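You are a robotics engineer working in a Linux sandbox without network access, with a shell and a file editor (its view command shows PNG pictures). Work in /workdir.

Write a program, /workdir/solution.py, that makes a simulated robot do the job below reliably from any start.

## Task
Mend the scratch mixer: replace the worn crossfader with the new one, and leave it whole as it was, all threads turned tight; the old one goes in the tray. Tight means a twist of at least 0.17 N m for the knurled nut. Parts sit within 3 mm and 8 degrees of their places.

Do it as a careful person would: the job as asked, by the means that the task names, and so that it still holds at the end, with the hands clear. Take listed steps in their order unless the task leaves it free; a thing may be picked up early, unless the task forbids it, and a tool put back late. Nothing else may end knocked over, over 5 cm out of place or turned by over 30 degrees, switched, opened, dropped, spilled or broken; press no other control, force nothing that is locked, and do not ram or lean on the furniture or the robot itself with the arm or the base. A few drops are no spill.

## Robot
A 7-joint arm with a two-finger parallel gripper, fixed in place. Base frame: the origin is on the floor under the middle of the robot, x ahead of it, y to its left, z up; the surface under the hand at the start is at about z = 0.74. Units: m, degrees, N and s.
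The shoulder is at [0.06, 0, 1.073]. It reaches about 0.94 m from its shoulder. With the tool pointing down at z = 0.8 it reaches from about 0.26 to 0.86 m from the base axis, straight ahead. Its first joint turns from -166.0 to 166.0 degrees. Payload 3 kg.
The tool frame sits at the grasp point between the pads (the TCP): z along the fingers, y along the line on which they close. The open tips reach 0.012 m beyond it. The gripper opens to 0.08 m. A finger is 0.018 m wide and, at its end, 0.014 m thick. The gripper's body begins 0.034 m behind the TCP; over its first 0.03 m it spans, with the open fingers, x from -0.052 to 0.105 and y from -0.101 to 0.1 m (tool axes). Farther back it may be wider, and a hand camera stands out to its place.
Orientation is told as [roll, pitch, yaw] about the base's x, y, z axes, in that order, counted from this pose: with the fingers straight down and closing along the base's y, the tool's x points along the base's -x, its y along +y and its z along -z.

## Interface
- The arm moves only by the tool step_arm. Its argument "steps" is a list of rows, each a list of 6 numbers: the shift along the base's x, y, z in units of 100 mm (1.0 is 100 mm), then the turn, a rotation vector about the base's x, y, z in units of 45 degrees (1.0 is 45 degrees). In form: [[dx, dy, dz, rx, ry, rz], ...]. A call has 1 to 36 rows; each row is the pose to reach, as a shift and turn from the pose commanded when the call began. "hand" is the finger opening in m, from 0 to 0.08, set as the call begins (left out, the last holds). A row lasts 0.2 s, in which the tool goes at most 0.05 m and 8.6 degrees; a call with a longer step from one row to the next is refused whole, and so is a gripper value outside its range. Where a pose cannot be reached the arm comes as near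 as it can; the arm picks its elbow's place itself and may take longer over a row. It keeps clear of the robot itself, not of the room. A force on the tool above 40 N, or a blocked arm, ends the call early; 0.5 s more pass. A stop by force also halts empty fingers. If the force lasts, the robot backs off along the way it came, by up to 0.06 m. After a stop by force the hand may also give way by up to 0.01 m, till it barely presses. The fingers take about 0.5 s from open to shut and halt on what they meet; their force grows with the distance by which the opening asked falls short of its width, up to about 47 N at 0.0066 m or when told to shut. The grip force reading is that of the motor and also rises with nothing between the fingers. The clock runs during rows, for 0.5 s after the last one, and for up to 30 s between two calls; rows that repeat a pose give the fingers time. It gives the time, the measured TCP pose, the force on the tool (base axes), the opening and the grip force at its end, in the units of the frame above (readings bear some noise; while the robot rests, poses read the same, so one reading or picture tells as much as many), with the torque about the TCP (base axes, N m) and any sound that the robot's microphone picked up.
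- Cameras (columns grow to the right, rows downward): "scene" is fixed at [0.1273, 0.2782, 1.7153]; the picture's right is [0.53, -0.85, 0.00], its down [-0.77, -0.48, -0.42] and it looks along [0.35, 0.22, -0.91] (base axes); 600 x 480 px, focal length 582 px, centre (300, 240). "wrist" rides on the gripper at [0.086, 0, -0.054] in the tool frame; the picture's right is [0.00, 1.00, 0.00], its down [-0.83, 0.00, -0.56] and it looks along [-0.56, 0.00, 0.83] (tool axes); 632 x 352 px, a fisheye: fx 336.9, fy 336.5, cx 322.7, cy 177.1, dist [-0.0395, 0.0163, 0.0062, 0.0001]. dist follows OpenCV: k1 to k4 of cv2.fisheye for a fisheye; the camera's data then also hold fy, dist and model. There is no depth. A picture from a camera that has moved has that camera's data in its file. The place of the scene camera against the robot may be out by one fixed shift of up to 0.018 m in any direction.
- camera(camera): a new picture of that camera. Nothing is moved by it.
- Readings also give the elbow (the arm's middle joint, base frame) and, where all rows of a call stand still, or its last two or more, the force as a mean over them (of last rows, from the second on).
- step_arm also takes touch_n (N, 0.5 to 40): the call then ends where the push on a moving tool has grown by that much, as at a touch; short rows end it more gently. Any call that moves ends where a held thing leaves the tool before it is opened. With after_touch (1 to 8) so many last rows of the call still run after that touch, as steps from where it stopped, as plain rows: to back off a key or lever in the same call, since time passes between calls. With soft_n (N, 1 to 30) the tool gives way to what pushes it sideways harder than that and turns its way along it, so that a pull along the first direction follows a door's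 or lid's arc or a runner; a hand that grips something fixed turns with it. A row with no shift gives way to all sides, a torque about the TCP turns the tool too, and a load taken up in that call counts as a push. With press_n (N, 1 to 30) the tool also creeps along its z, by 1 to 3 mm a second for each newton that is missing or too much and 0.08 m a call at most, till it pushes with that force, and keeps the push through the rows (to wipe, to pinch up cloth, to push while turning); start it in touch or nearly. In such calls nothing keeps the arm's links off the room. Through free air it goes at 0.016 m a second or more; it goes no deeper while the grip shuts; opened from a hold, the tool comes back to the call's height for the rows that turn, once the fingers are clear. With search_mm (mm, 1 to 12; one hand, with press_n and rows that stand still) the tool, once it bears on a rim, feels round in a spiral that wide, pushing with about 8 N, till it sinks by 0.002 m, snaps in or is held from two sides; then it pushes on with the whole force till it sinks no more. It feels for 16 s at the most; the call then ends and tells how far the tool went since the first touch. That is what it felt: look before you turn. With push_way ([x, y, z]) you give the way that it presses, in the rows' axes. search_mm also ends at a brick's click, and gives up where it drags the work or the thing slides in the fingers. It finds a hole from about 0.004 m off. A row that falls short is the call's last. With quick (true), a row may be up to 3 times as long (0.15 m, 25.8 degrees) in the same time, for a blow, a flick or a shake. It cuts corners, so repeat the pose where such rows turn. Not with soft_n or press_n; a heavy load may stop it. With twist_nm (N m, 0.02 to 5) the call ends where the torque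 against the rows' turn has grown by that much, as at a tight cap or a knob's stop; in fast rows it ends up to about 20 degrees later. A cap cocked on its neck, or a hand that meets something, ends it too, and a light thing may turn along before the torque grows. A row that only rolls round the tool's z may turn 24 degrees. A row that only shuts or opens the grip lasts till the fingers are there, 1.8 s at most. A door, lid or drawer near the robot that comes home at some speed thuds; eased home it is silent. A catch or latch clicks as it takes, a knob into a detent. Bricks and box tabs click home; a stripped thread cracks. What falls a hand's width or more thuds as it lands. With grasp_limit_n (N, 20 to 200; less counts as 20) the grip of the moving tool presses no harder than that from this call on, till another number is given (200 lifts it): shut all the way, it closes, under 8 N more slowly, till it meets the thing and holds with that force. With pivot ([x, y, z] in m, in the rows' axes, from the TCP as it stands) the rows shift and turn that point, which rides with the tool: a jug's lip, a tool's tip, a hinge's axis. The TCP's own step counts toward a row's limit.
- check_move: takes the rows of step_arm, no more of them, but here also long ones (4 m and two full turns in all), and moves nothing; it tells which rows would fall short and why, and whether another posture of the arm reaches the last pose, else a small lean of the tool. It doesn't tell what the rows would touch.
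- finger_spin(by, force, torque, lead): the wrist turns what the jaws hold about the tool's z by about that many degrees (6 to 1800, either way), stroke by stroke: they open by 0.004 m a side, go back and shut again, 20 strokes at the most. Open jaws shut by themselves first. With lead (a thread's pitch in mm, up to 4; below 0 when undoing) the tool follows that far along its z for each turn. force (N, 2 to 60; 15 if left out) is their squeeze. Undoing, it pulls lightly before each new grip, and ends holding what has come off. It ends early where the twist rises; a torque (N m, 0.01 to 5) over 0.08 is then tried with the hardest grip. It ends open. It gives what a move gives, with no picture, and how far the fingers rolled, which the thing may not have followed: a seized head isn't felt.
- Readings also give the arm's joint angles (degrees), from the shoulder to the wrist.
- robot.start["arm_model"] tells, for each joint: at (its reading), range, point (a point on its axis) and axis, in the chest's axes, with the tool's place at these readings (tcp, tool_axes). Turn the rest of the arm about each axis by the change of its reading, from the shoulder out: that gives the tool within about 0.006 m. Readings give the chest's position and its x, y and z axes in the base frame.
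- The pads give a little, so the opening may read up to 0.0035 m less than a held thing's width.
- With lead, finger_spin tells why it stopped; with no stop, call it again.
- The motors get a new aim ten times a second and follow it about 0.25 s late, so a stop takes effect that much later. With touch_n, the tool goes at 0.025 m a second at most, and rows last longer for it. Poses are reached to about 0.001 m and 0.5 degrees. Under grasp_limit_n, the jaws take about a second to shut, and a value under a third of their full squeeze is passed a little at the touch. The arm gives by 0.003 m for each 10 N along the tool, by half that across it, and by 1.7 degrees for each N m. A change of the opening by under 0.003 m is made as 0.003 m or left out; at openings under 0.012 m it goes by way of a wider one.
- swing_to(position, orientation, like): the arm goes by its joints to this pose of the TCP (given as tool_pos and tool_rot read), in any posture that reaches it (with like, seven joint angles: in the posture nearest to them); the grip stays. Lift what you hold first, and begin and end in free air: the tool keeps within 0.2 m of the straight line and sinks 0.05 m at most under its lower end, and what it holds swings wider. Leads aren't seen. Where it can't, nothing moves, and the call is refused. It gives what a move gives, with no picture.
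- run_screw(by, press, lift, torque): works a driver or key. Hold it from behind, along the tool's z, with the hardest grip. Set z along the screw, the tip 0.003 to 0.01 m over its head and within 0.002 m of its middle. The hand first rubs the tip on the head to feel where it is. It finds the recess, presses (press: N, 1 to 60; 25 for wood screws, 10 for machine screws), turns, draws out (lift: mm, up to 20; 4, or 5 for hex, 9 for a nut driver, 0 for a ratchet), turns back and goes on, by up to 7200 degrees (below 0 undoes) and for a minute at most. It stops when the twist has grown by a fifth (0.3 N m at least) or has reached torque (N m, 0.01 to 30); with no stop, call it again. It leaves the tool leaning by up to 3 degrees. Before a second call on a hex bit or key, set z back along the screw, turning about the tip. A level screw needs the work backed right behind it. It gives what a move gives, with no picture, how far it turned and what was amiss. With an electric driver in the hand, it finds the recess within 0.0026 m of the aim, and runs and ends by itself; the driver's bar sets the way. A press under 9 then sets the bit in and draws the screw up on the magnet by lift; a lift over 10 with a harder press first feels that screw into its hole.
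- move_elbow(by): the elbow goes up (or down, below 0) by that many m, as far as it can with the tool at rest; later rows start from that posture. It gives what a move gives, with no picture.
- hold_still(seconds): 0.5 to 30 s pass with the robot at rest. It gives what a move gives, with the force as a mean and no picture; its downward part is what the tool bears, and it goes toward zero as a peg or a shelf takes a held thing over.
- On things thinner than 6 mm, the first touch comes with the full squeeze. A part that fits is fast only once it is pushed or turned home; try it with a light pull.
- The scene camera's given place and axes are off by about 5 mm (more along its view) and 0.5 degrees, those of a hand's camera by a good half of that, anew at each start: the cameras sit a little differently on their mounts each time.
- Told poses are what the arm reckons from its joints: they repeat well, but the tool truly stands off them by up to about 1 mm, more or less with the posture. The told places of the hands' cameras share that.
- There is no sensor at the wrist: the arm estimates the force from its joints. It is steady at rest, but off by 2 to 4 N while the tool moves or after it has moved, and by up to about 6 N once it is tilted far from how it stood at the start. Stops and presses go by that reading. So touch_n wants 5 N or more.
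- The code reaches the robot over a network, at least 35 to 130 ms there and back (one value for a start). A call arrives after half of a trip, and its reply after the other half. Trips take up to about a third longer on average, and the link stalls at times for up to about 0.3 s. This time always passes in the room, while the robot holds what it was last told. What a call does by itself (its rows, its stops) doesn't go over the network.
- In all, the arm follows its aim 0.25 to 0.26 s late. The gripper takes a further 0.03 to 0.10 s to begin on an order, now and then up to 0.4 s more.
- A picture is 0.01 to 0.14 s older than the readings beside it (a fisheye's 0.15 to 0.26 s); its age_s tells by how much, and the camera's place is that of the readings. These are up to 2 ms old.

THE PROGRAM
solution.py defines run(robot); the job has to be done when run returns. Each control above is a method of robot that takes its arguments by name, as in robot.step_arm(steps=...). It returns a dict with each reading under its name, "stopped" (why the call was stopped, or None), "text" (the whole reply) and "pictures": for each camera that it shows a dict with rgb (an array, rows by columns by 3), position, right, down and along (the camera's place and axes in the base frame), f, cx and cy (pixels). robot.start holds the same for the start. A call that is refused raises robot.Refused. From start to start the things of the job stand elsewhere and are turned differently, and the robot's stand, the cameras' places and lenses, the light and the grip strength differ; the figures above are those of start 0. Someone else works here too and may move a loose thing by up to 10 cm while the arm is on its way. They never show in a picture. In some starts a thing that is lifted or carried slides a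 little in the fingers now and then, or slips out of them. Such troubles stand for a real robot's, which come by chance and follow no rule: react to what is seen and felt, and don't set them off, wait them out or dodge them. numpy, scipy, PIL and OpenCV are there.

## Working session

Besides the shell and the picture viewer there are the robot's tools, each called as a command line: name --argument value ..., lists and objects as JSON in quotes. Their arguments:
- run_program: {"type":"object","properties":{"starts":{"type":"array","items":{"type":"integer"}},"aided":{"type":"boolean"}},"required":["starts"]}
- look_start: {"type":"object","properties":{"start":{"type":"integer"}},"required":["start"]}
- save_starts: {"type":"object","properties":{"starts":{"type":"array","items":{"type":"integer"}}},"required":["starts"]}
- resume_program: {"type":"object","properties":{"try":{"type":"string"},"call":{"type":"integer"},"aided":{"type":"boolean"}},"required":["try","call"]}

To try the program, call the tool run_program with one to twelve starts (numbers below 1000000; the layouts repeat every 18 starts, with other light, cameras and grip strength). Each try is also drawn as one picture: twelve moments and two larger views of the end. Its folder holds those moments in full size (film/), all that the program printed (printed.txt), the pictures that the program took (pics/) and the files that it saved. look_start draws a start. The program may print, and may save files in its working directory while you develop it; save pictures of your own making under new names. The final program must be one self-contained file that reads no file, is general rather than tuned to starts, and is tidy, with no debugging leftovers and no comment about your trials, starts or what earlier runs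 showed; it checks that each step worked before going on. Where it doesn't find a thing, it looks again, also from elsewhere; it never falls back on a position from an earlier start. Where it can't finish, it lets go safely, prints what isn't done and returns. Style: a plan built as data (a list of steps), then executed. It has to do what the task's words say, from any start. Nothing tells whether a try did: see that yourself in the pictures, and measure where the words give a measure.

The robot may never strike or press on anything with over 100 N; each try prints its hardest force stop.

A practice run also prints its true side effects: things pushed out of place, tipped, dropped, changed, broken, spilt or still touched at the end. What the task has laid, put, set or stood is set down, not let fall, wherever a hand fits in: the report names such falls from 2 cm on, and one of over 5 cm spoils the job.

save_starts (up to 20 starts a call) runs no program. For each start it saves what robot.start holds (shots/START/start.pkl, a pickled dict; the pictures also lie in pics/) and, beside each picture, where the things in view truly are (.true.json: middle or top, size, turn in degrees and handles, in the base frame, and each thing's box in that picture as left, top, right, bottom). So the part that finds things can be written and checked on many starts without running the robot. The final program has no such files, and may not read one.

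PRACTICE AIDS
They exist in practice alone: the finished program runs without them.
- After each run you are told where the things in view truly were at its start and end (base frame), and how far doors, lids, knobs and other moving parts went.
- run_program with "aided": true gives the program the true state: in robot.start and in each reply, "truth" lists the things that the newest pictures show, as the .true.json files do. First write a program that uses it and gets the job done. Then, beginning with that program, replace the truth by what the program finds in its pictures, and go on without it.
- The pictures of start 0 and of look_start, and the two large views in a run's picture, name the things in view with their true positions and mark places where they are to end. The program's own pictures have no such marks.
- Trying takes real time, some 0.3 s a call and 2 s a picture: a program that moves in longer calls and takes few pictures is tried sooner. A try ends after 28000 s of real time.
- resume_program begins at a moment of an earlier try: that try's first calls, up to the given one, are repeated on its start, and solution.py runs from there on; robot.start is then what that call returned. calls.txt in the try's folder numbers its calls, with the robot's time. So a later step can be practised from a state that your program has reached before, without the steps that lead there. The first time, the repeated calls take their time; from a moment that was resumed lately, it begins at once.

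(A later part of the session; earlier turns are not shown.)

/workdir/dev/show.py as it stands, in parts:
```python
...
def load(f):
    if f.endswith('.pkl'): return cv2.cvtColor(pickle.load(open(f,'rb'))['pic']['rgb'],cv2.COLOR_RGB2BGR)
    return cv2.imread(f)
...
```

```bash
cd /workdir; cat src/g_* src/h_*
```

```text
# ------------------------------------------------------------------ knowing where things are

# Tool places and yaws in the mixer's frame from which the hand camera's mounting is worked out.
CLOSE_UPS = [((0.07, -0.02, 0.15), 45), ((0.0, 0.0, 0.125), 90),
             ((-0.07, -0.02, 0.15), 135), ((0.0, 0.0, 0.13), 180)]
NEAREST, FARTHEST = 0.3, 0.95  # the distances from the robot between which things are sought
EXPECTED, UNLIKELY = 0.07, -0.1  # added to the score of a pose that is as expected, or askew


def overview(azimuth, from_behind=False):
    radius, yaw = (0.6, azimuth + 140) if from_behind else (0.39, azimuth)
    return tool_at(radius * heading(azimuth) + (TABLE_Z + 0.35) * UP, yaw)


class Workshop:
    """The arm, the mixer, the parts and the room around them."""

    def __init__(self, robot):
        self.arm = Arm(robot)
        self.parts = make_parts()
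        self.trim = np.eye(4)
        self.mixer = self.bench = self.snag = None

    def look(self, tool=None, wide_open=False, **options):
        """A view from the hand camera, from this pose if one is given."""
        if wide_open and not self.arm.load:
            options["hand"] = 0.08
        if tool is not None:
            self.arm.travel(tool, **options)
        view = View(self.arm.picture("wrist"), self.trim,
                    draw_fingers(self.arm.gap).at(self.arm.pose))
        part = self.arm.load
        if part is None:
            return view
        self.see_hold(part, view)
        return view.behind(part.shape.at(self.arm.pose @ part.hold))

    def see_hold(self, part, view):
        """Note how a part now sits in the fingers; tells whether it is seen there."""
        tool = self.arm.pose

        def fitted(x, z, pitch, leeway=1.0):
            return edge_fit([view], part.shape, tool @ shift(x, 0, z) @ turn(y=pitch) @ part.hold,
                            leeway * np.array([0.004, 0.0007, 0.004, 1, 6, 1]), axes=tool[:3, :3])

        best = max((fitted(0, z, 0) for z in (0, 0.004)), key=support_of)
        if support_of(best) < 0.6:
            best = max((fitted(x, z, pitch) for x in (-0.006, 0, 0.006)
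                        for z in (-0.004, 0.003, 0.01) for pitch in (-15, 0, 15)), key=support_of)
        seen, support = inverse(tool) @ best[0], support_of(best)
        moved = np.linalg.norm(place_of(seen) - place_of(part.hold)) > 0.0015 \
            or np.linalg.norm(turn_between(part.hold, seen)) > 3
        if moved and support > max(0.5, support_of(fitted(0, 0, 0, 0.03)) + 0.04):
            part.hold = seen
        return support > 0.5

    def assembly(self, without=None):
        seated = [part for part in self.parts.values() if part.seated and part is not without]
        return Shape.join(draw_mixer(), *[part.shape.at(part.fit.seat) for part in seated])

    def loose(self, without=None):
        return [part for part in self.parts.values() if part.pose is not None
                and not part.seated and part not in (without, self.arm.load)]

    def stands(self):
        return [part for part in self.loose() if part.is_nut() and part.upright()]

    def seat_of(self, part):
        return self.mixer @ part.fit.seat

    def find_mixer(self):
        """Pick the mixer out in a wide view, and make sure of it from above."""
        shape, ahead = self.assembly(), bearing(place_of(self.arm.pose))
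        for side in (None, 0, 40, -40, 80, -80):
            view = View(self.arm.picture("scene")) if side is None \
                else self.look(overview(ahead + side))
            found = hunt(view, shape, [(UPRIGHT, range(0, 360, 15))], "black", TABLE_Z,
                         0.4 * heading(ahead), 0.7)
            score, pose = max(found, key=score_of, default=(0, None))
            if score > 0.4:
                view = self.look(pose @ tool_at((0, -0.04, 0.25), 90))
                score, pose = recognise(view, shape, [pose], 0.04)
                if score > 0.4:
                    self.mixer = pose
                    return view
        raise Setback("the mixer is not to be found")

    def track_mixer(self, view):
        pose, support, _ = edge_fit([view], self.assembly(), self.mixer, (0.003, 0.003, 0, 0, 0, 1))
        if support < 0.45:
            self.find_mixer()
            raise Setback("the mixer was not where it had been")
        self.mixer = pose

    def calibrate(self, views):
        views = views + [self.look(self.mixer @ tool_at(*close_up)) for close_up in CLOSE_UPS]
        mixer, support, trim = edge_fit(views, self.assembly(), self.mixer, FLAT,
                                        (8, 6, 4, 3, 2, 1, 0.7, 0.7), trim=np.eye(4))
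        if support < 0.55:
            raise Setback("the views of the mixer do not agree")
        self.mixer, self.trim = mixer, trim
        return views

    def map_bench(self, views):
        """Map what stands on the table; the things of the job are kept apart from the map."""
        ahead = bearing(place_of(self.mixer))
        wide = [self.look(overview(ahead + side)) for side in (25, -10, -45)]
        wide += [self.look(overview(ahead + side, True)) for side in (-45, -20, 10)]
        self.bench = Bench(wide + views, 0.4 * heading(ahead))
        for shape in self.things():
            self.bench.forget(shape)
        return wide

    def things(self, without=None):
        """The mixer with what is on it, then the loose parts."""
        return [self.assembly(without).at(self.mixer), *map(Part.placed, self.loose(without))]

    def grounds_at(self, part, places):
        """The colour of what a part would rest on at each place; empty beyond the table."""
        cover, tray = self.parts["cover"], self.parts["tray"]
        grounds = np.where(self.bench.table, "table", "").astype("U6")
        if tray.pose is not None and part is not tray:
            grounds[self.bench.patch(tray.placed().corners)] = "yellow"
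        grounds[self.bench.patch(apply(self.mixer, draw_mixer().corners))] = "black"
        if cover.seated:
            grounds[self.bench.patch(apply(self.seat_of(cover), cover.shape.corners))] = "red"
        return grounds[tuple(np.moveaxis(self.bench.cells(places), -1, 0))]

    def ground_under(self, part, pose):
        return str(self.grounds_at(part, apply(pose, part.shape.middle())))

    def in_search_of(self, part, view):
        return view.among(Shape.join(*self.things(without=part)))

    def sightings(self, part, view, near, reach):
        """The scores and poses with which a view may show the part, the likeliest first."""
        taken = [place_of(other.pose) for other in self.loose(part) if other.colour == part.colour]
        taken += [place_of(self.seat_of(other)) for other in self.parts.values() if other.seated]
        controls, found = apply(self.mixer, CONTROLS), []
        view = self.in_search_of(part, view)
        for ground, level in GROUNDS.items():
            hunted = hunt(view, part.shape, part.rests, part.colour, TABLE_Z + level, near, reach,
                          lambda places: self.grounds_at(part, places) == ground)
            found += [(score, pose) for score, pose in hunted
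                      if score > 0.6 * part.sure and part.may_be_at(pose)
                      and self.ground_under(part, pose) == ground
                      and all(apart(place_of(pose), place) > 0.012 for place in taken)
                      and apart(apply(pose, part.shape.middle()), controls).min() > 0.022]
        return sorted(found, key=score_of, reverse=True)

    def shows(self, view, part, others=()):
        """Tells whether the part is about where it was, or as otherwise sighted; notes where."""
        found = list(others)
        if part.pose is not None and part.may_be_at(part.pose):
            score, pose = recognise(self.in_search_of(part, view), part.shape, [part.pose], 0.015)
            found.append((score + EXPECTED, pose))
        score, pose = max(found, key=score_of, default=(0, None))
        if score <= part.sure:
            return False
        if part.pose is not None and pose[2, 2] > 0.9 and pose[:3, 0] @ part.pose[:3, 0] < 0:
            pose = pose @ turn(z=180)
        part.pose = pose
        return True

    def lies_still(self, part):
        """Tells whether a part is in sight from here, and at one place in two pictures running."""
        for _ in range(2):
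            before = place_of(part.pose)
            if not self.shows(self.look(), part):
                return False
            if apart(before, place_of(part.pose)) < 0.003:
                return True
        return False

    def look_at(self, place, level, sides=(0, 45, -45, 90, -90, 135)):
        """A view of a place from the handiest pose at this level, else from where the hand is."""
        outward, back = heading(bearing(place)), 0.45 * (level - CRUISE_Z)
        tools = [tool_at([*(place - back * heading(yaw) + out * outward)[:2], level], yaw)
                 for out in (0, -0.06, 0.04, -0.12) for yaw in bearing(place) + np.array(sides)]
        costs = self.awkwardness(tools, 0.08) + 0.01 * np.arange(len(tools))
        index = self.first_in_reach(tools, costs, 3 * BUMP)
        return self.look(None if index is None else tools[index], wide_open=True)

    def confirm(self, part, pose):
        """Look closely for a part at a pose or right beside it; in doubt, from a second side."""
        place = apply(pose, part.shape.middle())
        for _ in range(2 if NEAREST < radius_of(place) < FARTHEST else 0):
            view = self.look_at(place, CRUISE_Z)
            found = self.sightings(part, view, place, 0.05)
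            for _, flat in found[:2] if part.fit else []:
                score, pose = propped(self.in_search_of(part, view), part.shape, flat)
                found.append((score + UNLIKELY, pose))
            if self.shows(view, part, found):
                return True
            if all(score < 0.8 * part.sure for score, _ in found):
                break
            self.arm.shunned.append(self.arm.aim)
        return False

    def searches(self, part):
        """Wider and wider views, each with the place and the reach of a search in it."""
        if part.pose is not None:
            near = place_of(part.pose)
            for sides in (0, 30, -30), (90, 120, -90):
                yield self.look_at(near, TABLE_Z + 0.2, sides), near, 0.2
        for azimuth in bearing(place_of(self.mixer)) + np.array([-10, 25, 55, -45, -75]):
            yield self.look(overview(azimuth), wide_open=True), 0.6 * heading(azimuth), 0.4

    def locate(self, part):
        """Find a loose part: where it was, then around there, then all over the bench."""
        if part.pose is not None:
            near_seat = part.fit and apart(place_of(part.pose), place_of(self.seat_of(part))) < 0.03
            if near_seat and self.on_seat(part) or self.confirm(part, part.pose):
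                return
        tried = []
        for search in self.searches(part):
            for _, pose in self.sightings(part, *search)[:2]:
                if all(apart(place_of(pose), place) > 0.02 for place in tried):
                    tried.append(place_of(pose))
                    if self.confirm(part, pose):
                        return
        part.misses.clear()
        raise Setback(f"the {part.name} is not to be found")

    def in_tray(self, part):
        """See whether the tray's floor shows a good patch of the part's colour."""
        tray = self.parts["tray"]
        view = self.look_at(place_of(tray.pose), CRUISE_Z)
        floor = np.broadcast_arrays(np.linspace(-58, 58, 30)[:, None], np.linspace(-43, 43, 22), 12)
        pixels = view.project(apply(tray.pose, np.stack(floor, -1) / 1000))
        return ((view.sample(view.match(part.colour), pixels) > 0.5).mean() > 0.06
                and (view.sample(view.match(tray.colour), pixels) > 0.5).mean() > 0.3)

    def over_seat(self, part):
        """Look at the mixer from above a part's seat, and note where it stands now."""
        tool = at_least(raised(self.seat_of(part) @ part.top_grip.frame, 0.04), CRUISE_Z)
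        view = self.look(tool, wide_open=True)
        self.track_mixer(view)
        return view

    def standoff(self, part, view):
        """How far a part stands above its seat; a lot if it is not seen there."""
        seat = self.seat_of(part)
        view = view.behind(self.assembly(part).at(self.mixer))
        tries = [edge_fit([view], part.shape, raised(seat, height), (5e-4, 5e-4, 0.004, 0, 0, 0))
                 for height in np.arange(0, part.fit.entry + 0.002, 0.004)]
        pose, support, _ = max(tries, key=support_of)
        return pose[2, 3] - seat[2, 3] if support > 0.5 else np.inf

    def on_seat(self, part):
        """See whether a part is on its seat, home or not."""
        height = self.standoff(part, self.over_seat(part))
        part.seated = height < 0.04
        if part.seated or part.pose is None:
            part.pose = raised(self.seat_of(part), height if 0.002 < height < 0.04 else 0)
        return part.seated

    def note_snag(self):
        """Fingers that are stopped twice at one place have found something that the map lacks."""
        place = place_of(self.arm.pose)
        self.arm.shunned.append(self.arm.pose)
        if self.snag is not None and apart(self.snag, place) < 0.01:
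            points = apply(self.arm.pose, underside(self.arm.gap))
            self.bench.block(points[points[:, 2] < TABLE_Z + 0.03])
        self.snag = place

    def awkwardness(self, tools, opening, without=None, more=np.zeros((0, 3))):
        """For each tool pose, a cost for crowding and strain; more points may ride along."""
        tools = np.asarray(tools)
        points = np.concatenate([hand_points(tools, opening), carried(tools, more)], axis=1)
        mixer, *things = self.things(without)
        return self.bench.crowding(points, mixer, things) + self.arm.strain(tools)

    def first_in_reach(self, tools, costs, limit=np.inf):
        """Which of the tool poses in reach costs least; None if none keeps to a given limit."""
        for index in np.argsort(costs)[:25]:
            if costs[index] < limit and self.arm.can_reach(tools[index]):
                return index
        if limit == np.inf:
            raise Setback("no pose is in reach")
        return None


# ------------------------------------------------------------------ handling

HOVER = 0.055
ON_NUT = shift(z=NUT_HEIGHT)


def grasp(shop, part, grip):
    """Come down on a part and shut the fingers on it."""
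    arm, tool = shop.arm, part.pose @ grip.frame
    arm.travel(raised(tool, 0.035 if part.seated else HOVER), hand=grip.opening)
    if arm.feel(tool) and arm.pose[2, 3] > tool[2, 3] + 0.002:
        shop.note_snag()
        raise Setback(f"the fingers met something on their way to the {part.name}")
    arm.fingers(0, grip.force)
    if abs(arm.gap - grip.width) > 0.003:
        raise Setback(f"the fingers missed the {part.name}")
    x, _, z = place_of(inverse(arm.pose) @ tool)
    part.grip, part.hold = grip, shift(x, 0, z) @ inverse(grip.frame)


def let_go(shop):
    part = shop.arm.unload()
    shop.arm.fingers(part.grip.opening)


def take(shop, part, grips, limit=np.inf):
    """Lift a loose part with the handiest of the grips; tells whether one was handy enough."""
    arm = shop.arm
    spins = range(0, 360, 20 if part.is_nut() else 180) if abs(part.pose[2, 2]) > 0.9 else [0]
    choices = [(spin, grip) for spin in spins for grip in grips]
    tools = [part.pose @ turn(z=spin) @ grip.frame for spin, grip in choices]
    costs = [shop.awkwardness([tool], grip.opening, part)[0] + grip.cost
             + 3 * (spin == 180 and not part.is_nut())
             for tool, (spin, grip) in zip(tools, choices)]
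    index = shop.first_in_reach(tools, costs, limit)
    if index is None:
        arm.shunned += tools
        return False
    spin, grip = choices[index]
    part.pose = part.pose @ turn(z=spin)
    arm.travel(raised(tools[index], HOVER), hand=grip.opening)
    if not shop.lies_still(part):
        raise Setback(f"the {part.name} is no longer where it was")
    part.misses.append(place_of(part.pose))
    grasp(shop, part, grip)
    if not shop.see_hold(part, shop.look()):
        raise Setback(f"the {part.name} is not rightly between the fingers")
    arm.load, part.misses = part, []
    arm.rise(HOVER)
    return True


def apron(part, pose):
    """Points on the table under and closely around a part."""
    corners = part.shape.at(pose).corners
    middle = corners.mean(0)
    outward = unit((corners - middle) * [1, 1, 0])
    hull = cv2.convexHull(np.float32((corners + 0.015 * outward)[:, :2].copy()))[:, 0]
    grid = middle[:2] + 0.012 * (np.argwhere(np.ones((17, 17))) - 8)
    grid = grid[[cv2.pointPolygonTest(hull, tuple(point), False) >= 0 for point in grid]]
    return np.c_[grid, np.full(len(grid), TABLE_Z)]


def free_spot(shop, later=None):
    """The handiest pose for the load on the table; later is a grip that has to have room there."""
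    part = shop.arm.load
    tilts = [(part.grip.down, range(0, 360, 15))]
    rests = np.array(resting_poses(part.shape, tilts, (0, 0), TABLE_Z))
    around = apply(part.hold @ inverse(rests[0]), apron(part, rests[0]))
    places, margins = shop.bench.places()
    radii, way = radius_of(places), apart(places, place_of(shop.mixer))
    costs = 0.7 * way + 25 * np.maximum(0.07 + np.abs(part.shape.corners).max() - margins, 0)
    usable = (radii > 0.4) & (radii < 0.76) & (way < 0.6) & (costs < 1.5)
    poses = np.array([shift(*place) @ rests for place in places[usable]]).reshape(-1, 4, 4)
    tools = poses @ inverse(part.hold)
    costs = np.repeat(costs[usable], len(rests))
    costs += shop.awkwardness(tools, part.grip.opening, more=around)
    if later is not None:
        tools = poses @ later.frame
        costs += shop.awkwardness(tools, later.opening)
    return poses[shop.first_in_reach(tools, costs)]


def spot_on_nut(shop, nuts):
    """The best of the nuts as a stand for the fader in the hand, and the fader's pose on it."""
    part, choices, costs = shop.arm.load, [], []
    for nut in nuts:
        poses = np.array([shift(*place_of(nut.pose)) @ turn(z=yaw) @ ON_NUT
                          for yaw in range(0, 360, 10)])
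        choices += [(nut, pose) for pose in poses]
        costs += list(shop.awkwardness(poses @ inverse(part.hold), part.grip.opening, nut)
                      + shop.arm.strain(poses @ part.top_grip.frame))
    return choices[shop.first_in_reach([pose @ inverse(part.hold) for _, pose in choices], costs)]


def spot_in_tray(shop):
    """The load's pose in the tray; for a far tray the hand leans outward."""
    part, tray = shop.arm.load, shop.parts["tray"]
    sideways = heading(bearing(place_of(tray.pose)) + 90)
    choices = [(x, y, lean, yaw) for x in (-0.02, -0.01, 0, 0.01, 0.02) for y in (-0.015, 0, 0.015)
               for lean in (0, 6, 12, 18) for yaw in range(0, 360, 15)]
    tools = np.array([shift(*apply(tray.pose, (x, y, 0))) @ turn(*-lean * sideways)
                      @ tool_at((0, 0, 0), yaw) for x, y, lean, yaw in choices])
    tips = underside(part.grip.opening)
    points = carried(tools, np.vstack([part.shape.at(part.hold).corners, tips[tips[:, 2] > -0.01]]))
    tools[:, 2, 3] += TABLE_Z + TRAY_FLOOR - points[..., 2].min(1)
    extent = abs(apply(inverse(tray.pose), points)[..., :2]).max(1)
    costs = (shop.awkwardness(tools, part.grip.opening, tray) + np.abs(choices) @ [4, 6, 0.03, 0]
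             + 200 * np.maximum(extent - [0.055, 0.040], 0).sum(1))
    return tools[shop.first_in_reach(tools, costs)] @ part.hold


def set_down(shop, pose, on_table=True):
    """Lower the load till it bears, let go and draw back."""
    arm, part = shop.arm, shop.arm.load
    view = shop.look(raised(pose @ inverse(part.hold), HOVER))
    ground = apron(part, pose)
    covered = (view.sample(view.match("table"), view.project(ground)[None]) < 0.15).mean()
    if covered < 0.15 or not on_table:
        tool = pose @ inverse(part.hold)
        arm.travel(raised(tool, 0.025))
        arm.feel(raised(tool, -0.009))
    height = (arm.pose @ part.hold)[2, 3] - pose[2, 3]
    if height > 0.006 and on_table:
        shop.bench.block(ground)
    if not -0.004 < height <= 0.006:
        raise Setback(f"the {part.name} does not come to rest where it is meant to")
    let_go(shop)
    part.pose = raised(part.pose, -height)
    arm.rise(HOVER)


def park(shop):
    """Put the load by, with room for what comes next, and see how it stands there.

    The new fader would topple on its pins, so a nut serves as its stand.
    """
    part, fader = shop.arm.load, shop.parts["new fader"]
    if part is fader and part.grip.down is UPRIGHT and shop.stands():
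        nut, _ = spot_on_nut(shop, shop.stands())
        shop.locate(nut)
        if not nut.upright():
            raise Setback(f"the {nut.name} is no use as a stand")
        set_down(shop, spot_on_nut(shop, [nut])[1], on_table=False)
    else:
        later = part.rest_like(part.grip.down).tipping or part.top_grip
        if part.is_nut() and later is part.top_grip and not (fader.seated or fader.upright()):
            later = fader.rests[-1].tipping
            later = later._replace(frame=ON_NUT @ turn(z=-90) @ later.frame)
        set_down(shop, free_spot(shop, later))
    if not shop.shows(shop.look(), part):
        shop.locate(part)
```

```bash
cd /workdir; cat src/i_*; cat dev/hook.py dev/t.py dev/inject.py dev/res.py dev/sub.py dev/lg.sh
```

```text
# ------------------------------------------------------------------ work on the mixer

STROKE = 125  # a stroke of the wrist goes this far to either side of its middle
STROKES = 10  # enough for the length of a stud's thread
PITCH, THREAD = 0.0008, 0.005  # of the studs, and how far a nut travels on them
NUT_FREE, NUT_LIGHT, NUT_FIRM = 0.033, 0.022, 0.016  # openings of the fingers
TIGHT = 0.3  # N m; well over what the task asks, as the arm's sense of twist is rough


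def twirl(shop, nut, way, squeeze, strokes):
    """Turn the nut between the fingers stroke by stroke: way 1 undoes it, way -1 does it up."""
    arm, lowest = shop.arm, (shop.seat_of(nut) @ nut.top_grip.frame)[2, 3]
    for _ in range(strokes):
        arm.roll(-way * STROKE, NUT_FREE)
        level = np.clip(arm.aim[2, 3] + way * PITCH * STROKE / 180, lowest, lowest + THREAD)
        arm.roll(way * STROKE, squeeze, level - arm.aim[2, 3])
    arm.roll(0, NUT_FREE)


def unseat(shop, part):
    """Take a part off the mixer."""
    arm = shop.arm
    if not shop.on_seat(part):
        raise Setback(f"the {part.name} is not on its seat")
    grasp(shop, part, part.top_grip)
    if part.is_nut():
        twirl(shop, part, 1, NUT_FIRM, STROKES)
        arm.fingers(0, part.grip.force)
    start = arm.aim
    arm.load, part.seated = part, False
    if arm.feel(raised(start, part.fit.entry + 0.008), part.fit.push + 5):
        arm.follow([start])
        let_go(shop)
        part.seated = True
        raise Setback(f"the {part.name} is still held fast")
    arm.rise(0.02)


def insert(shop, part):
    """Bring the load down on its seat, feel it in and push it home."""
    arm = shop.arm
    shop.over_seat(part)
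    if not part.held_well():
        raise Setback(f"the {part.name} has slid in the fingers")
    tool = shop.seat_of(part) @ inverse(part.hold)
    thread = THREAD if part.is_nut() else 0.0

    def height():
        return arm.pose[2, 3] - tool[2, 3] - thread

    arm.travel(raised(tool, part.fit.entry + 0.008))
    arm.feel(raised(tool, -0.005))
    if height() > 0.002:
        arm.press(part.fit.push, search_mm=3)
    if height() > 0.003:
        raise Setback(f"the {part.name} does not go onto its seat")
    if not part.is_nut():
        arm.press(part.fit.push)


def run_down(shop, nut):
    """Spin the nut in the fingers down its thread with a light grip."""
    shop.arm.roll(-STROKE, NUT_LIGHT)
    shop.arm.unload()
    nut.seated = True
    twirl(shop, nut, -1, NUT_LIGHT, STROKES - 1)


def tighten(shop, nut):
    """Turn a nut that is down with a firm grip, then feel that it takes the twist."""
    arm = shop.arm
    nut.pose = shop.seat_of(nut)
    grasp(shop, nut, nut.top_grip)
    for strokes in 3, 1, 1, 1, 1, 1:
        twirl(shop, nut, -1, NUT_FIRM, strokes)
        if arm.takes_twist(TIGHT):
            arm.fingers(nut.top_grip.opening)
            return
    raise Setback(f"the {nut.name} does not get tight")


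def check_seat(shop, part):
    shop.arm.rise(0.03)
    if shop.standoff(part, shop.over_seat(part)) > 0.002:
        view = shop.look(shop.mixer @ tool_at((0, 0, 0.13), 100))
        shop.track_mixer(view)
        if shop.standoff(part, view) > 0.002:
            raise Setback(f"the {part.name} is not home")


# ------------------------------------------------------------------ the steps of the job

def survey(shop):
    wide = shop.map_bench(shop.calibrate([shop.find_mixer()]))
    for part in shop.parts["tray"], shop.parts["new fader"]:
        found = [sighting for view in wide[:2]
                 for sighting in shop.sightings(part, view, place_of(shop.mixer), 0.45)]
        part.pose = max(found, key=score_of, default=(0, None))[1]
        shop.locate(part)
        shop.bench.forget(part.placed())


def pick_up(shop, part, leeway=1.0):
    """Get a part into the hand from wherever it is.

    One that lies is taken so as to tip it, unless that is more awkward than the leeway.
    """
    if shop.arm.load is part:
        return
    if not part.seated:
        shop.locate(part)
    if part.seated:
        unseat(shop, part)
        return
    rest = part.rest_like(part.pose)
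    if not (rest.tipping and take(shop, part, [rest.tipping], leeway)):
        take(shop, part, [variant for grip in rest.grips for variant in variants(grip)])


def set_aside(shop, part):
    for leeway in 1.0, 2.5, BUMP, 2 * BUMP:
        if part.name == "new fader" and shop.arm.load is not part and not shop.stands():
            set_aside(shop, shop.parts["right nut"])
        pick_up(shop, part, leeway)
        park(shop)
        if part.upright():
            return
    raise Setback(f"the {part.name} does not stay upright")


def scrap(shop, part):
    if not (part.seated or shop.arm.load) and shop.in_tray(part):
        return
    pick_up(shop, part, leeway=0)
    shop.locate(shop.parts["tray"])
    set_down(shop, spot_in_tray(shop), on_table=False)
    if not shop.in_tray(part):
        raise Setback(f"the {part.name} is not in the tray")


def fit(shop, part):
    pick_up(shop, part)
    if not part.held_well():
        set_aside(shop, part)
        pick_up(shop, part)
    insert(shop, part)
    if part.is_nut():
        run_down(shop, part)
        check_seat(shop, part)
        tighten(shop, part)
    else:
        let_go(shop)
        part.seated = True
    check_seat(shop, part)


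def stand_clear(shop):
    shop.arm.travel(overview(bearing(place_of(shop.mixer))))


PLAN = [
    ("find the mixer, the tray and the new fader", survey),
    ("pull off the cap", set_aside, "cap"),
    ("undo the right nut", set_aside, "right nut"),
    ("stand the new fader up", set_aside, "new fader"),
    ("undo the left nut", set_aside, "left nut"),
    ("lift off the cover", set_aside, "cover"),
    ("put the worn fader in the tray", scrap, "worn fader"),
    ("plug in the new fader", fit, "new fader"),
    ("put the cover back", fit, "cover"),
    ("do the left nut up tight", fit, "left nut"),
    ("do the right nut up tight", fit, "right nut"),
    ("push the cap on", fit, "cap"),
    ("take the hand away", stand_clear),
]
ATTEMPTS = 10


def withdraw(arm):
    """Get up from the work; fingers that carry nothing let go first."""
    if not arm.load and arm.gap < 0.077:
        arm.fingers(min(arm.gap + 0.016, 0.08))
    arm.rise(max(CRUISE_Z - arm.aim[2, 3], 0.005))


def attempt(shop, title, action, *names):
    """Carry out one step, beginning afresh after a setback; tells whether it is done."""
    for count in range(ATTEMPTS):
        try:
            if count:
                withdraw(shop.arm)
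            action(shop, *[shop.parts[name] for name in names])
            return True
        except (Setback, shop.arm.robot.Refused) as trouble:
            print(f"{title}: {trouble}")
    return False


def give_up(shop):
    withdraw(shop.arm)
    if shop.arm.load:
        set_down(shop, free_spot(shop))
        withdraw(shop.arm)


def run(robot):
    shop = Workshop(robot)
    for index, step in enumerate(PLAN):
        if not attempt(shop, *step):
            attempt(shop, "let go", give_up)
            print("Not done:", "; ".join(title for title, *_ in PLAN[index:]))
            return
    print("Done: the new fader is in, the mixer is whole and the worn fader is in the tray.")


# ---- dev hook
import pickle, time, traceback, sys
LOG = open('log.txt', 'w', buffering=1)
DEV = dict(n=0, truth=[], t=0, views=0)
def log(*a): print(f"[{DEV['n']:3d} {DEV['t']:6.1f}]", *a, file=LOG)
def _f(p): return 'None' if p is None else '(%.1f %.1f %.1f yaw %.1f tilt %.1f)' % (*(p[:3, 3] * 1000), bearing(p[:3, 0]), angle_between(p[:3, 2], UP))
TN = {'cap': 'fader cap', 'cover': 'fader cover', 'worn fader': 'worn crossfader', 'new fader': 'new crossfader', 'tray': 'scrap tray', 'left nut': 'knurled nut', 'right nut': 'knurled nut', 'mixer': 'scratch mixer'}
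def _tr(name, near):
    c = [t for t in DEV['truth'] if t['name'] == TN[name]]
    if not c: return ''
    t = min(c, key=lambda t: np.linalg.norm(np.array(t.get('centre', t.get('top'))) - near))
    p = np.array(t.get('centre', t.get('top')))
    return 'TRUE d=%s yaw %s tilt %s' % (np.round((near - p) * 1000, 1).tolist(), t.get('yaw'), t.get('tilt'))
def _mid(part, pose): return apply(pose, part.shape.middle())
class Spy:
    def __init__(s, r): s.r = r; s.start = r.start; s.Refused = r.Refused
    def __getattr__(s, name):
        def call(**kw):
            d = getattr(s.r, name)(**kw); DEV['n'] += 1; DEV['t'] = d.get('time_s', DEV['t'])
            if d.get('truth'): DEV['truth'] = d['truth']
            if name == 'camera': return d
            extra = [l for l in d['text'].split('\n') if not l.startswith(('chest', 'elbow', 'joint', 'time_s', 'tool_', 'contact_', 'moment', 'finger_gap', 'grip_force', 'every row', 'mean force'))]
            k = {a: b for a, b in kw.items() if a not in ('steps', 'quick', 'push_way', 'grasp_limit_n')}
            if name == 'check_move':
                if extra: log('   check', extra[0][:200])
            else: log('  ', name if name != 'step_arm' else f"x{len(kw['steps'])}", k or '', np.round(np.array(d['tool_pos']) * 1000, 1).tolist(), d['tool_rot'], 'F', d['contact_force'], 'gap %.1f' % (d['finger_gap'] * 1000), 'J', *np.int32(d['joint angles']), ' / '.join(x for x in extra if not x.startswith('stops so far')).replace('the force on the tool changed by as much as was asked; the commanded pose now lies on the row\'s line, as far along as the tool got', 'TOUCH')[:300])
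            return d
        return call
def _wrap(owner, name, after=None, before=None):
    orig = owner[name] if isinstance(owner, dict) else getattr(owner, name)
    def w(*a, **k):
        if before: before(*a, **k)
        r = orig(*a, **k)
        if after: after(r, *a, **k)
        return r
    if isinstance(owner, dict): owner[name] = w
    else: setattr(owner, name, w)
G = globals()
def _state(shop): return {k: v for k, v in vars(shop).items() if k not in ('arm', 'bench', 'parts')} | {'parts': {n: {k: getattr(p, k) for k in ('pose', 'hold', 'seated')} for n, p in shop.parts.items()}, 'load': shop.arm.load and shop.arm.load.name, 'tool': shop.arm.pose, 'gap': shop.arm.gap}
def _pic(r, arm, camera):
    DEV['views'] += 1
    pickle.dump(dict(pic=r, state=_state(DEV['shop']), truth=DEV['truth']), open('v%03d.pkl' % DEV['views'], 'wb'))
    log('   view', DEV['views'], camera)
_wrap(Arm, 'picture', _pic)
_wrap(Workshop, '__init__', lambda r, s, robot: DEV.update(shop=s))
_wrap(G, 'edge_fit', lambda r, *a, **k: DEV.setdefault('sup', []).append(round(r[1], 2)))
_wrap(G, 'recognise', lambda r, *a, **k: DEV.update(rec=r))
_mx = lambda s: _f(s.mixer) + ' ' + _tr('mixer', apply(s.mixer, (0, .076, .0415)))
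_wrap(Workshop, 'find_mixer', lambda r, s: log('found mixer %.2f' % DEV['rec'][0], _mx(s)))
_wrap(Workshop, 'track_mixer', lambda r, s, v: log('mixer', DEV['sup'][-1], _mx(s)))
_wrap(Workshop, 'calibrate', lambda r, s, v: log('calibrated', DEV['sup'][-1], _mx(s), np.round(s.trim[:3, 3] * 1000, 1), np.round(turn_between(np.eye(4), s.trim), 2)))
_wrap(Workshop, 'map_bench', lambda r, s, *a: pickle.dump(vars(s.bench), open('bench.pkl', 'wb')))
_wrap(Workshop, 'shows', lambda r, s, v, p, others=(): log('shows', p.name, r, '%.2f' % DEV['rec'][0], ['%.2f' % o[0] for o in others], _f(p.pose), p.pose is not None and _tr(p.name, _mid(p, p.pose))))
_wrap(Workshop, 'in_tray', lambda r, s, p: log('in tray', r))
_wrap(Workshop, 'sightings', lambda r, s, p, *a: log('sightings', p.name, [('%.2f' % sc, _f(po)) for sc, po in r]))
_wrap(Workshop, 'standoff', lambda r, s, p, v: log('standoff', p.name, '%.1f' % (r * 1000), DEV['sup'][-3:], _tr(p.name, _mid(p, s.seat_of(p)))))
_wrap(Workshop, 'see_hold', lambda r, s, p, v: log('in hand', p.name, r, DEV['sup'][-3:], 'off', np.round((place_of(p.hold) - place_of(inverse(p.grip.frame))) * 1000, 1), np.round(turn_between(inverse(p.grip.frame), p.hold), 1), _tr(p.name, _mid(p, s.arm.pose @ p.hold))))
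_wrap(Workshop, 'first_in_reach', lambda r, s, tools, costs, *a: log('none of cost %.2f' % min(costs)) if r is None else log('chose cost %.2f (best %.2f)' % (costs[r], min(costs)), _f(tools[r]), 'wind %.0f' % wind_of(tools[r])))
_wrap(G, 'attempt', None, lambda shop, title, *a: log('=====', title))
_init = Setback.__init__
Setback.__init__ = lambda s, m: (log('!!!!! SETBACK', m), _init(s, m))[1]
_run = run
def run(robot):
    t0 = time.process_time()
    try: _run(Spy(robot))
    except Exception:
        log(traceback.format_exc()); print(traceback.format_exc()[-600:])
    print('t=%.0f calls=%d cpu=%.0f' % (DEV['t'], DEV['n'], time.process_time() - t0))
_wrap(Arm, 'untwist', None, lambda a: (log('UNTWIST', a.reading['joint angles']), print('untwist', DEV['n'], a.reading['joint angles'])))
_wrap(Arm, 'elbow_is_out', lambda r, a: r and log('ELBOW OUT'))
import sys,pickle,json,time,glob
sys.path.insert(0,'/workdir/dev')
for _f in sorted(glob.glob('/workdir/src/[a-y]_*.py')): exec(compile(open(_f).read(),_f,'exec'))
def L(run,tag): return pickle.load(open(f'/workdir/runs/{run}/{tag}.pkl','rb'))
def toolpose(d):
    T=np.eye(4); T[:3,:3]=d['R']; T[:3,3]=d['p']; return T
def mkview(d,trim=np.eye(4)): return View(d['pic'],trim,draw_fingers(d['gap']).at(toolpose(d)))
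def tr(d,name): return [t for t in d['truth'] if t['name']==name]
def overlay(view,placed,sc=3,crop=True,pad=25,gain=None,screen=False):
    ch,n,st,s=edge_profiles(view,placed,6); uv=view.project(placed.points[ch])
    rgb=view.rgb-2; lo=np.zeros(2,int); hi=view.size
    if crop and len(uv): lo=np.maximum(uv.min(0)-pad,0).astype(int); hi=np.minimum(uv.max(0)+pad,view.size).astype(int)
    im=rgb[lo[1]:hi[1],lo[0]:hi[0]]; im=im*(gain or 200/np.percentile(im,99))
    if screen: im=im.copy(); im[view.hidden()[lo[1]:hi[1],lo[0]:hi[0]]]+=[0,0,50]
    if sc>20: sc=sc/max(im.shape[:2])
    im=cv2.resize(im.clip(0,255).astype(np.uint8)[...,::-1],None,fx=sc,fy=sc,interpolation=cv2.INTER_CUBIC)
    if len(uv):
        p,w=edge_peaks(st,s); sup=(w*np.exp(-.5*(p/1.2)**2)).max(1)
        for q,k in zip(uv,sup): cv2.circle(im,tuple(np.int32(((q-lo+.5)*sc-.5)*16)),16,(0,int(255*k),int(255*(1-k))),-1,cv2.LINE_AA,4)
    return im
def sheet(ims,cols,out='/tmp/a.png',labels=None):
    h=max(i.shape[0] for i in ims);w=max(i.shape[1] for i in ims)
    ims=[cv2.copyMakeBorder(i,0,h-i.shape[0],0,w-i.shape[1],0) for i in ims]
    for i,l in zip(ims,labels or []): cv2.putText(i,l,(4,14),0,0.45,(0,255,255),1)
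    while len(ims)%cols: ims.append(ims[0]*0)
    cv2.imwrite(out,np.vstack([np.hstack(ims[i:i+cols]) for i in range(0,len(ims),cols)]))
def whole(cap=True,nuts=True,cover=True):
    s=[draw_mixer(),draw_fader('rust','any').at(shift(z=.055))]
    if cover: s.append(draw_cover().at(shift(z=.055)))
    if nuts: s+=[draw_nut().at(shift(x,0,.073)) for x in (-.051,.051)]
    if cap: s.append(draw_cap().at(shift(z=.075)))
    return Shape.join(*s)
def fmt(p): return '%.2f %.2f %.2f yaw %.2f tilt %.2f'%(*(p[:3,3]*1000),bearing(p[:3,0]),angle_between(p[:3,2],UP))
def fmtt(t): return str(np.round(t[:3,3]*1000,2))+str(np.round(turn_between(np.eye(4),t),2))

def lying(t):
    u=heading(t['yaw']-90); c=np.array(t['centre'])-0.010*u; c[2]=.751
    return shift(*c)@turn(z=t['yaw'])@turn(x=90)
def truth(s):
    T = {}
    for c in ['scene', 'wrist']:
        for t in json.load(open(f'/workdir/shots/{s}/pics/000_{c}.true.json'))['things']: T[t['name']] = t
    return T
def start(s): return pickle.load(open(f'/workdir/shots/{s}/start.pkl', 'rb'))
def err(p,q,per=360): return 'none' if p is None else '%.1f/%.1f'%(apart(p[:3,3],q[:3,3])*1000,wrap(bearing(p[:3,0])-bearing(q[:3,0]),per))

def V(run,n):
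    d=pickle.load(open(sorted(glob.glob(f'/workdir/runs/{run}*/v{n:03d}.pkl'),key=len)[0],'rb')); s=d['state']
    v=View(d['pic'],s['trim'],draw_fingers(s['gap']).at(s['tool'])) if 'dist' in d['pic'] and d['pic'].get('model')=='fisheye' else View(d['pic'])
    v.d=d; v.s=s; return v
def shop_of(run,n):
    v=V(run,n); s=v.s; shop=Workshop.__new__(Workshop); shop.parts=make_parts(); shop.trim=s['trim']; shop.mixer=s['mixer']
    for k,p in s['parts'].items(): vars(shop.parts[k]).update(p)
    for p in shop.parts.values(): p.grip=p.top_grip
    a=shop.arm=Arm.__new__(Arm); a.shunned=[]; a.load=s['load'] and shop.parts[s['load']]; a.pose=a.aim=s['tool']; a.gap=s['gap']; a.shoulder=np.array([.06,0,1.073]); a.can_reach=lambda t:True
    b=sorted(glob.glob(f'/workdir/runs/{run}*/bench.pkl'),key=len)
    if b: shop.bench=Bench.__new__(Bench); vars(shop.bench).update(pickle.load(open(b[0],'rb')))
    return shop,v
def draw_map(shop,marks=(),sc=3):
    h=np.max([shop.bench.heights,*map(shop.bench.heights_of,shop.things())],0); im=np.zeros(h.shape+(3,),np.uint8); im[shop.bench.table]=(60,90,60)
    im[h>0]=cv2.applyColorMap(np.uint8(np.clip(h/.1,0,1)*255),cv2.COLORMAP_JET)[h>0]
    im=cv2.resize(im,None,fx=sc,fy=sc,interpolation=cv2.INTER_NEAREST)
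    for pts,col in marks:
        for p in pts: q=((p[:2]-shop.bench.corner)/shop.bench.CELL+.5)*sc; cv2.circle(im,(int(q[1]),int(q[0])),1,col,-1)
    a=shop.bench.cells(np.array([.15,-.45]))*sc; b=shop.bench.cells(np.array([1.0,.85]))*sc
    return im[a[0]:b[0],a[1]:b[1]][::-1,::-1].copy()

# ---- dev fault injection: open the fingers now and then while carrying
import os
SEED, RATE, MOST = 7, 0.12, 5
_follow = Arm.follow
def follow(arm, poses, **options):
    if 'rng' not in DEV: DEV.update(rng=np.random.default_rng(SEED + int(abs(arm.pose[:3, 3] @ [1e4, 1e6, 1e5]))), drops=0)
    rng = DEV['rng']
    if arm.load and len(poses) > 2 and 'hand' not in options and DEV['drops'] < MOST and rng.random() < RATE:
        k = int(rng.integers(1, len(poses) - 1)); DEV['drops'] += 1
        if not _follow(arm, poses[:k], **options): return False
        part = arm.load; log('>>>>> DROP', part.name, _f(arm.pose @ part.hold))
        o = {a: b for a, b in options.items() if a == 'quick'}
        _follow(arm, [poses[k]], hand=min(0.08, part.grip.width + 0.02), grasp_limit_n=200, **o)
        arm.note(dict(tool_rot=LAST['tool_rot'], tool_pos=LAST['tool_pos'], finger_gap=0.0, text='', stopped='x'))
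    return _follow(arm, poses, **options)
Arm.follow = follow
LAST = {}
_wrap(Arm, 'note', None, lambda a, reply, *r: LAST.update(reply))
_unload = Arm.unload
def unload(arm):
    if arm.gap == 0.0: arm.gap = 0.079
    return _unload(arm)
Arm.unload = unload

# ---- dev: go on from a saved view
RUN, VIEW, STEP, COUNT = '038_start69', 52, 'put the cover back', 1
def run(robot):
    robot.start.setdefault("arm_model", {"point": [[0.06, 0, 0]] * 2})
    shop = Workshop(Spy(robot))
    s = pickle.load(open(f'/workdir/runs/{RUN}/v{VIEW:03d}.pkl', 'rb'))['state']
    shop.trim, shop.mixer = s['trim'], s['mixer']
    for k, p in s['parts'].items(): vars(shop.parts[k]).update(p); shop.parts[k].grip = shop.parts[k].top_grip
    shop.bench = Bench.__new__(Bench); vars(shop.bench).update(pickle.load(open(f'/workdir/runs/{RUN}/bench.pkl', 'rb')))
    i = [p[0] for p in PLAN].index(STEP)
    for step in PLAN[i:i + COUNT]:
        try: print(step[0], attempt(shop, *step))
        except Exception: print(traceback.format_exc()[-700:])
def sub(p,a,b):
    p='/workdir/src/'+p.replace('.py','')+'.py' if '/' not in p else p
    s=open(p).read(); assert a in s,(p,a); open(p,'w').write(s.replace(a,b))
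#!/bin/bash
# lg.sh run from-pattern count : filtered log
f=$(ls -d /workdir/runs/$1*)/log.txt
grep -v -E "view [0-9]+|x1[0-3] \{'hand': 0.0(33|16|21)\}" $f | sed -n "/$2/,\$p" | head -${3:-60} | cut -c1-${4:-230}
```

```bash
cd /workdir; ls shots | tr '\n' ' '; python3 - <<'E'
import json
for s in [0,3]:
    t=json.load(open(f'shots/{s}/pics/000_scene.true.json'))
    for x in t['things']: print(s,{k:v for k,v in x.items() if k!='box'})
E
ls runs | tail -30 | tr '\n' ' '; du -sh runs; df -h . | tail -1
```

```text
0 1 10 11 12 13 14 15 16 17 2 3 4 5 6 7 8 9 0 {'name': 'scratch mixer', 'centre': [0.443, 0.406, 0.781], 'size': [0.19, 0.22, 0.083], 'yaw': -101.0, 'tilt': 0, 'foot_top_z': [0.74, 0.823]}
0 {'name': 'fader cover', 'centre': [0.369, 0.42, 0.804], 'size': [0.126, 0.04, 0.018], 'yaw': -101.0, 'tilt': 0, 'foot_top_z': [0.795, 0.813]}
0 {'name': 'fader cap', 'centre': [0.369, 0.42, 0.824], 'size': [0.015, 0.024, 0.017], 'yaw': -101.0, 'tilt': 0, 'foot_top_z': [0.815, 0.832]}
0 {'name': 'new crossfader', 'centre': [0.658, 0.228, 0.751], 'size': [0.074, 0.022, 0.04], 'yaw': 13.0, 'tilt': 90, 'foot_top_z': [0.74, 0.762]}
0 {'name': 'knurled nut', 'centre': [0.378, 0.47, 0.82], 'size': [0.024, 0.024, 0.015], 'yaw': -101.0, 'tilt': 0, 'foot_top_z': [0.813, 0.828]}
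0 {'name': 'knurled nut', 'centre': [0.359, 0.37, 0.82], 'size': [0.024, 0.024, 0.015], 'yaw': -101.0, 'tilt': 0, 'foot_top_z': [0.813, 0.828]}
0 {'name': 'worn crossfader', 'centre': [0.369, 0.42, 0.805], 'size': [0.074, 0.022, 0.04], 'yaw': -101.0, 'tilt': 0, 'foot_top_z': [0.785, 0.825]}
0 {'name': 'scrap tray', 'top': [0.471, 0.618, 0.744], 'size': [0.124, 0.094], 'yaw': -100.0}
0 {'name': 'speaker driver', 'centre': [0.435, -0.01, 0.748], 'size': [0.041, 0.041, 0.017], 'yaw': -90.0, 'tilt': 0, 'foot_top_z': [0.74, 0.757]}
0 {'name': 'grille cap', 'centre': [0.53, -0.01, 0.75], 'size': [0.059, 0.059, 0.021], 'yaw': -90.0, 'tilt': 0, 'foot_top_z': [0.74, 0.761]}
0 {'name': 'spare part holder', 'centre': [0.485, 0.21, 0.747], 'size': [0.1, 0.045, 0.014], 'yaw': -90.0, 'tilt': 0, 'foot_top_z': [0.74, 0.754]}
0 {'name': 'felt ring', 'centre': [0.435, -0.09, 0.749], 'size': [0.033, 0.033, 0.018], 'yaw': -90.0, 'tilt': 0, 'foot_top_z': [0.74, 0.758]}
0 {'name': 'scratch mixer channel two gain knob', 'centre': [0.512, 0.328, 0.803], 'handles': [[0.512, 0.328, 0.805]], 'moves': 'turns', 'axis': [0.0, 0.0, -1.0], 'pivot': [0.512, 0.328, 0.795], 'now': 0.0, 'shut_open': [-140.0, 140.0]}
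0 {'name': 'scratch mixer channel two fader', 'centre': [0.465, 0.361, 0.801], 'handles': [[0.465, 0.361, 0.803]], 'moves': 'slides', 'axis': [0.98, -0.19, 0.0], 'now': 0.036, 'shut_open': [0.0, 0.045]}
0 {'name': 'ear pad', 'centre': [0.625, -0.015, 0.749], 'size': [0.058, 0.058, 0.018], 'yaw': -90.0, 'tilt': 0, 'foot_top_z': [0.74, 0.757]}
0 {'name': 'ear cup', 'centre': [0.555, -0.141, 0.753], 'size': [0.079, 0.058, 0.027], 'yaw': -90.0, 'tilt': 0, 'foot_top_z': [0.74, 0.767]}
3 {'name': 'scratch mixer', 'centre': [0.68, 0.472, 0.781], 'size': [0.19, 0.22, 0.083], 'yaw': -88.0, 'tilt': 0, 'foot_top_z': [0.74, 0.823]}
3 {'name': 'fader cover', 'centre': [0.604, 0.47, 0.804], 'size': [0.126, 0.04, 0.018], 'yaw': -88.0, 'tilt': 0, 'foot_top_z': [0.795, 0.813]}
3 {'name': 'fader cap', 'centre': [0.604, 0.47, 0.824], 'size': [0.015, 0.024, 0.017], 'yaw': -88.0, 'tilt': 0, 'foot_top_z': [0.815, 0.832]}
3 {'name': 'new crossfader', 'centre': [0.472, 0.348, 0.751], 'size': [0.074, 0.022, 0.04], 'yaw': -81.0, 'tilt': 90, 'foot_top_z': [0.74, 0.762]}
3 {'name': 'knurled nut', 'centre': [0.602, 0.52, 0.82], 'size': [0.024, 0.024, 0.015], 'yaw': -88.0, 'tilt': 0, 'foot_top_z': [0.813, 0.828]}
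3 {'name': 'knurled nut', 'centre': [0.605, 0.419, 0.82], 'size': [0.024, 0.024, 0.015], 'yaw': -88.0, 'tilt': 0, 'foot_top_z': [0.813, 0.828]}
3 {'name': 'worn crossfader', 'centre': [0.604, 0.47, 0.805], 'size': [0.074, 0.022, 0.04], 'yaw': -88.0, 'tilt': 0, 'foot_top_z': [0.785, 0.825]}
3 {'name': 'scrap tray', 'top': [0.542, 0.658, 0.744], 'size': [0.124, 0.094], 'yaw': -88.0}
039_start69 040_start69 041_start60 042_start76 042_start77 042_start78 042_start79 042_start80 042_start81 042_start82 042_start83 042_start84 042_start85 042_start86 042_start87 043_start78 044_start78 045_start1000 045_start1001 045_start1002 045_start1003 045_start1004 045_start1005 045_start1006 045_start1007 045_start1008 045_start1009 045_start1010 045_start1011 046_start1002 8.4G	runs
/dev/vda        252G  9.8G   72G  13% /
```

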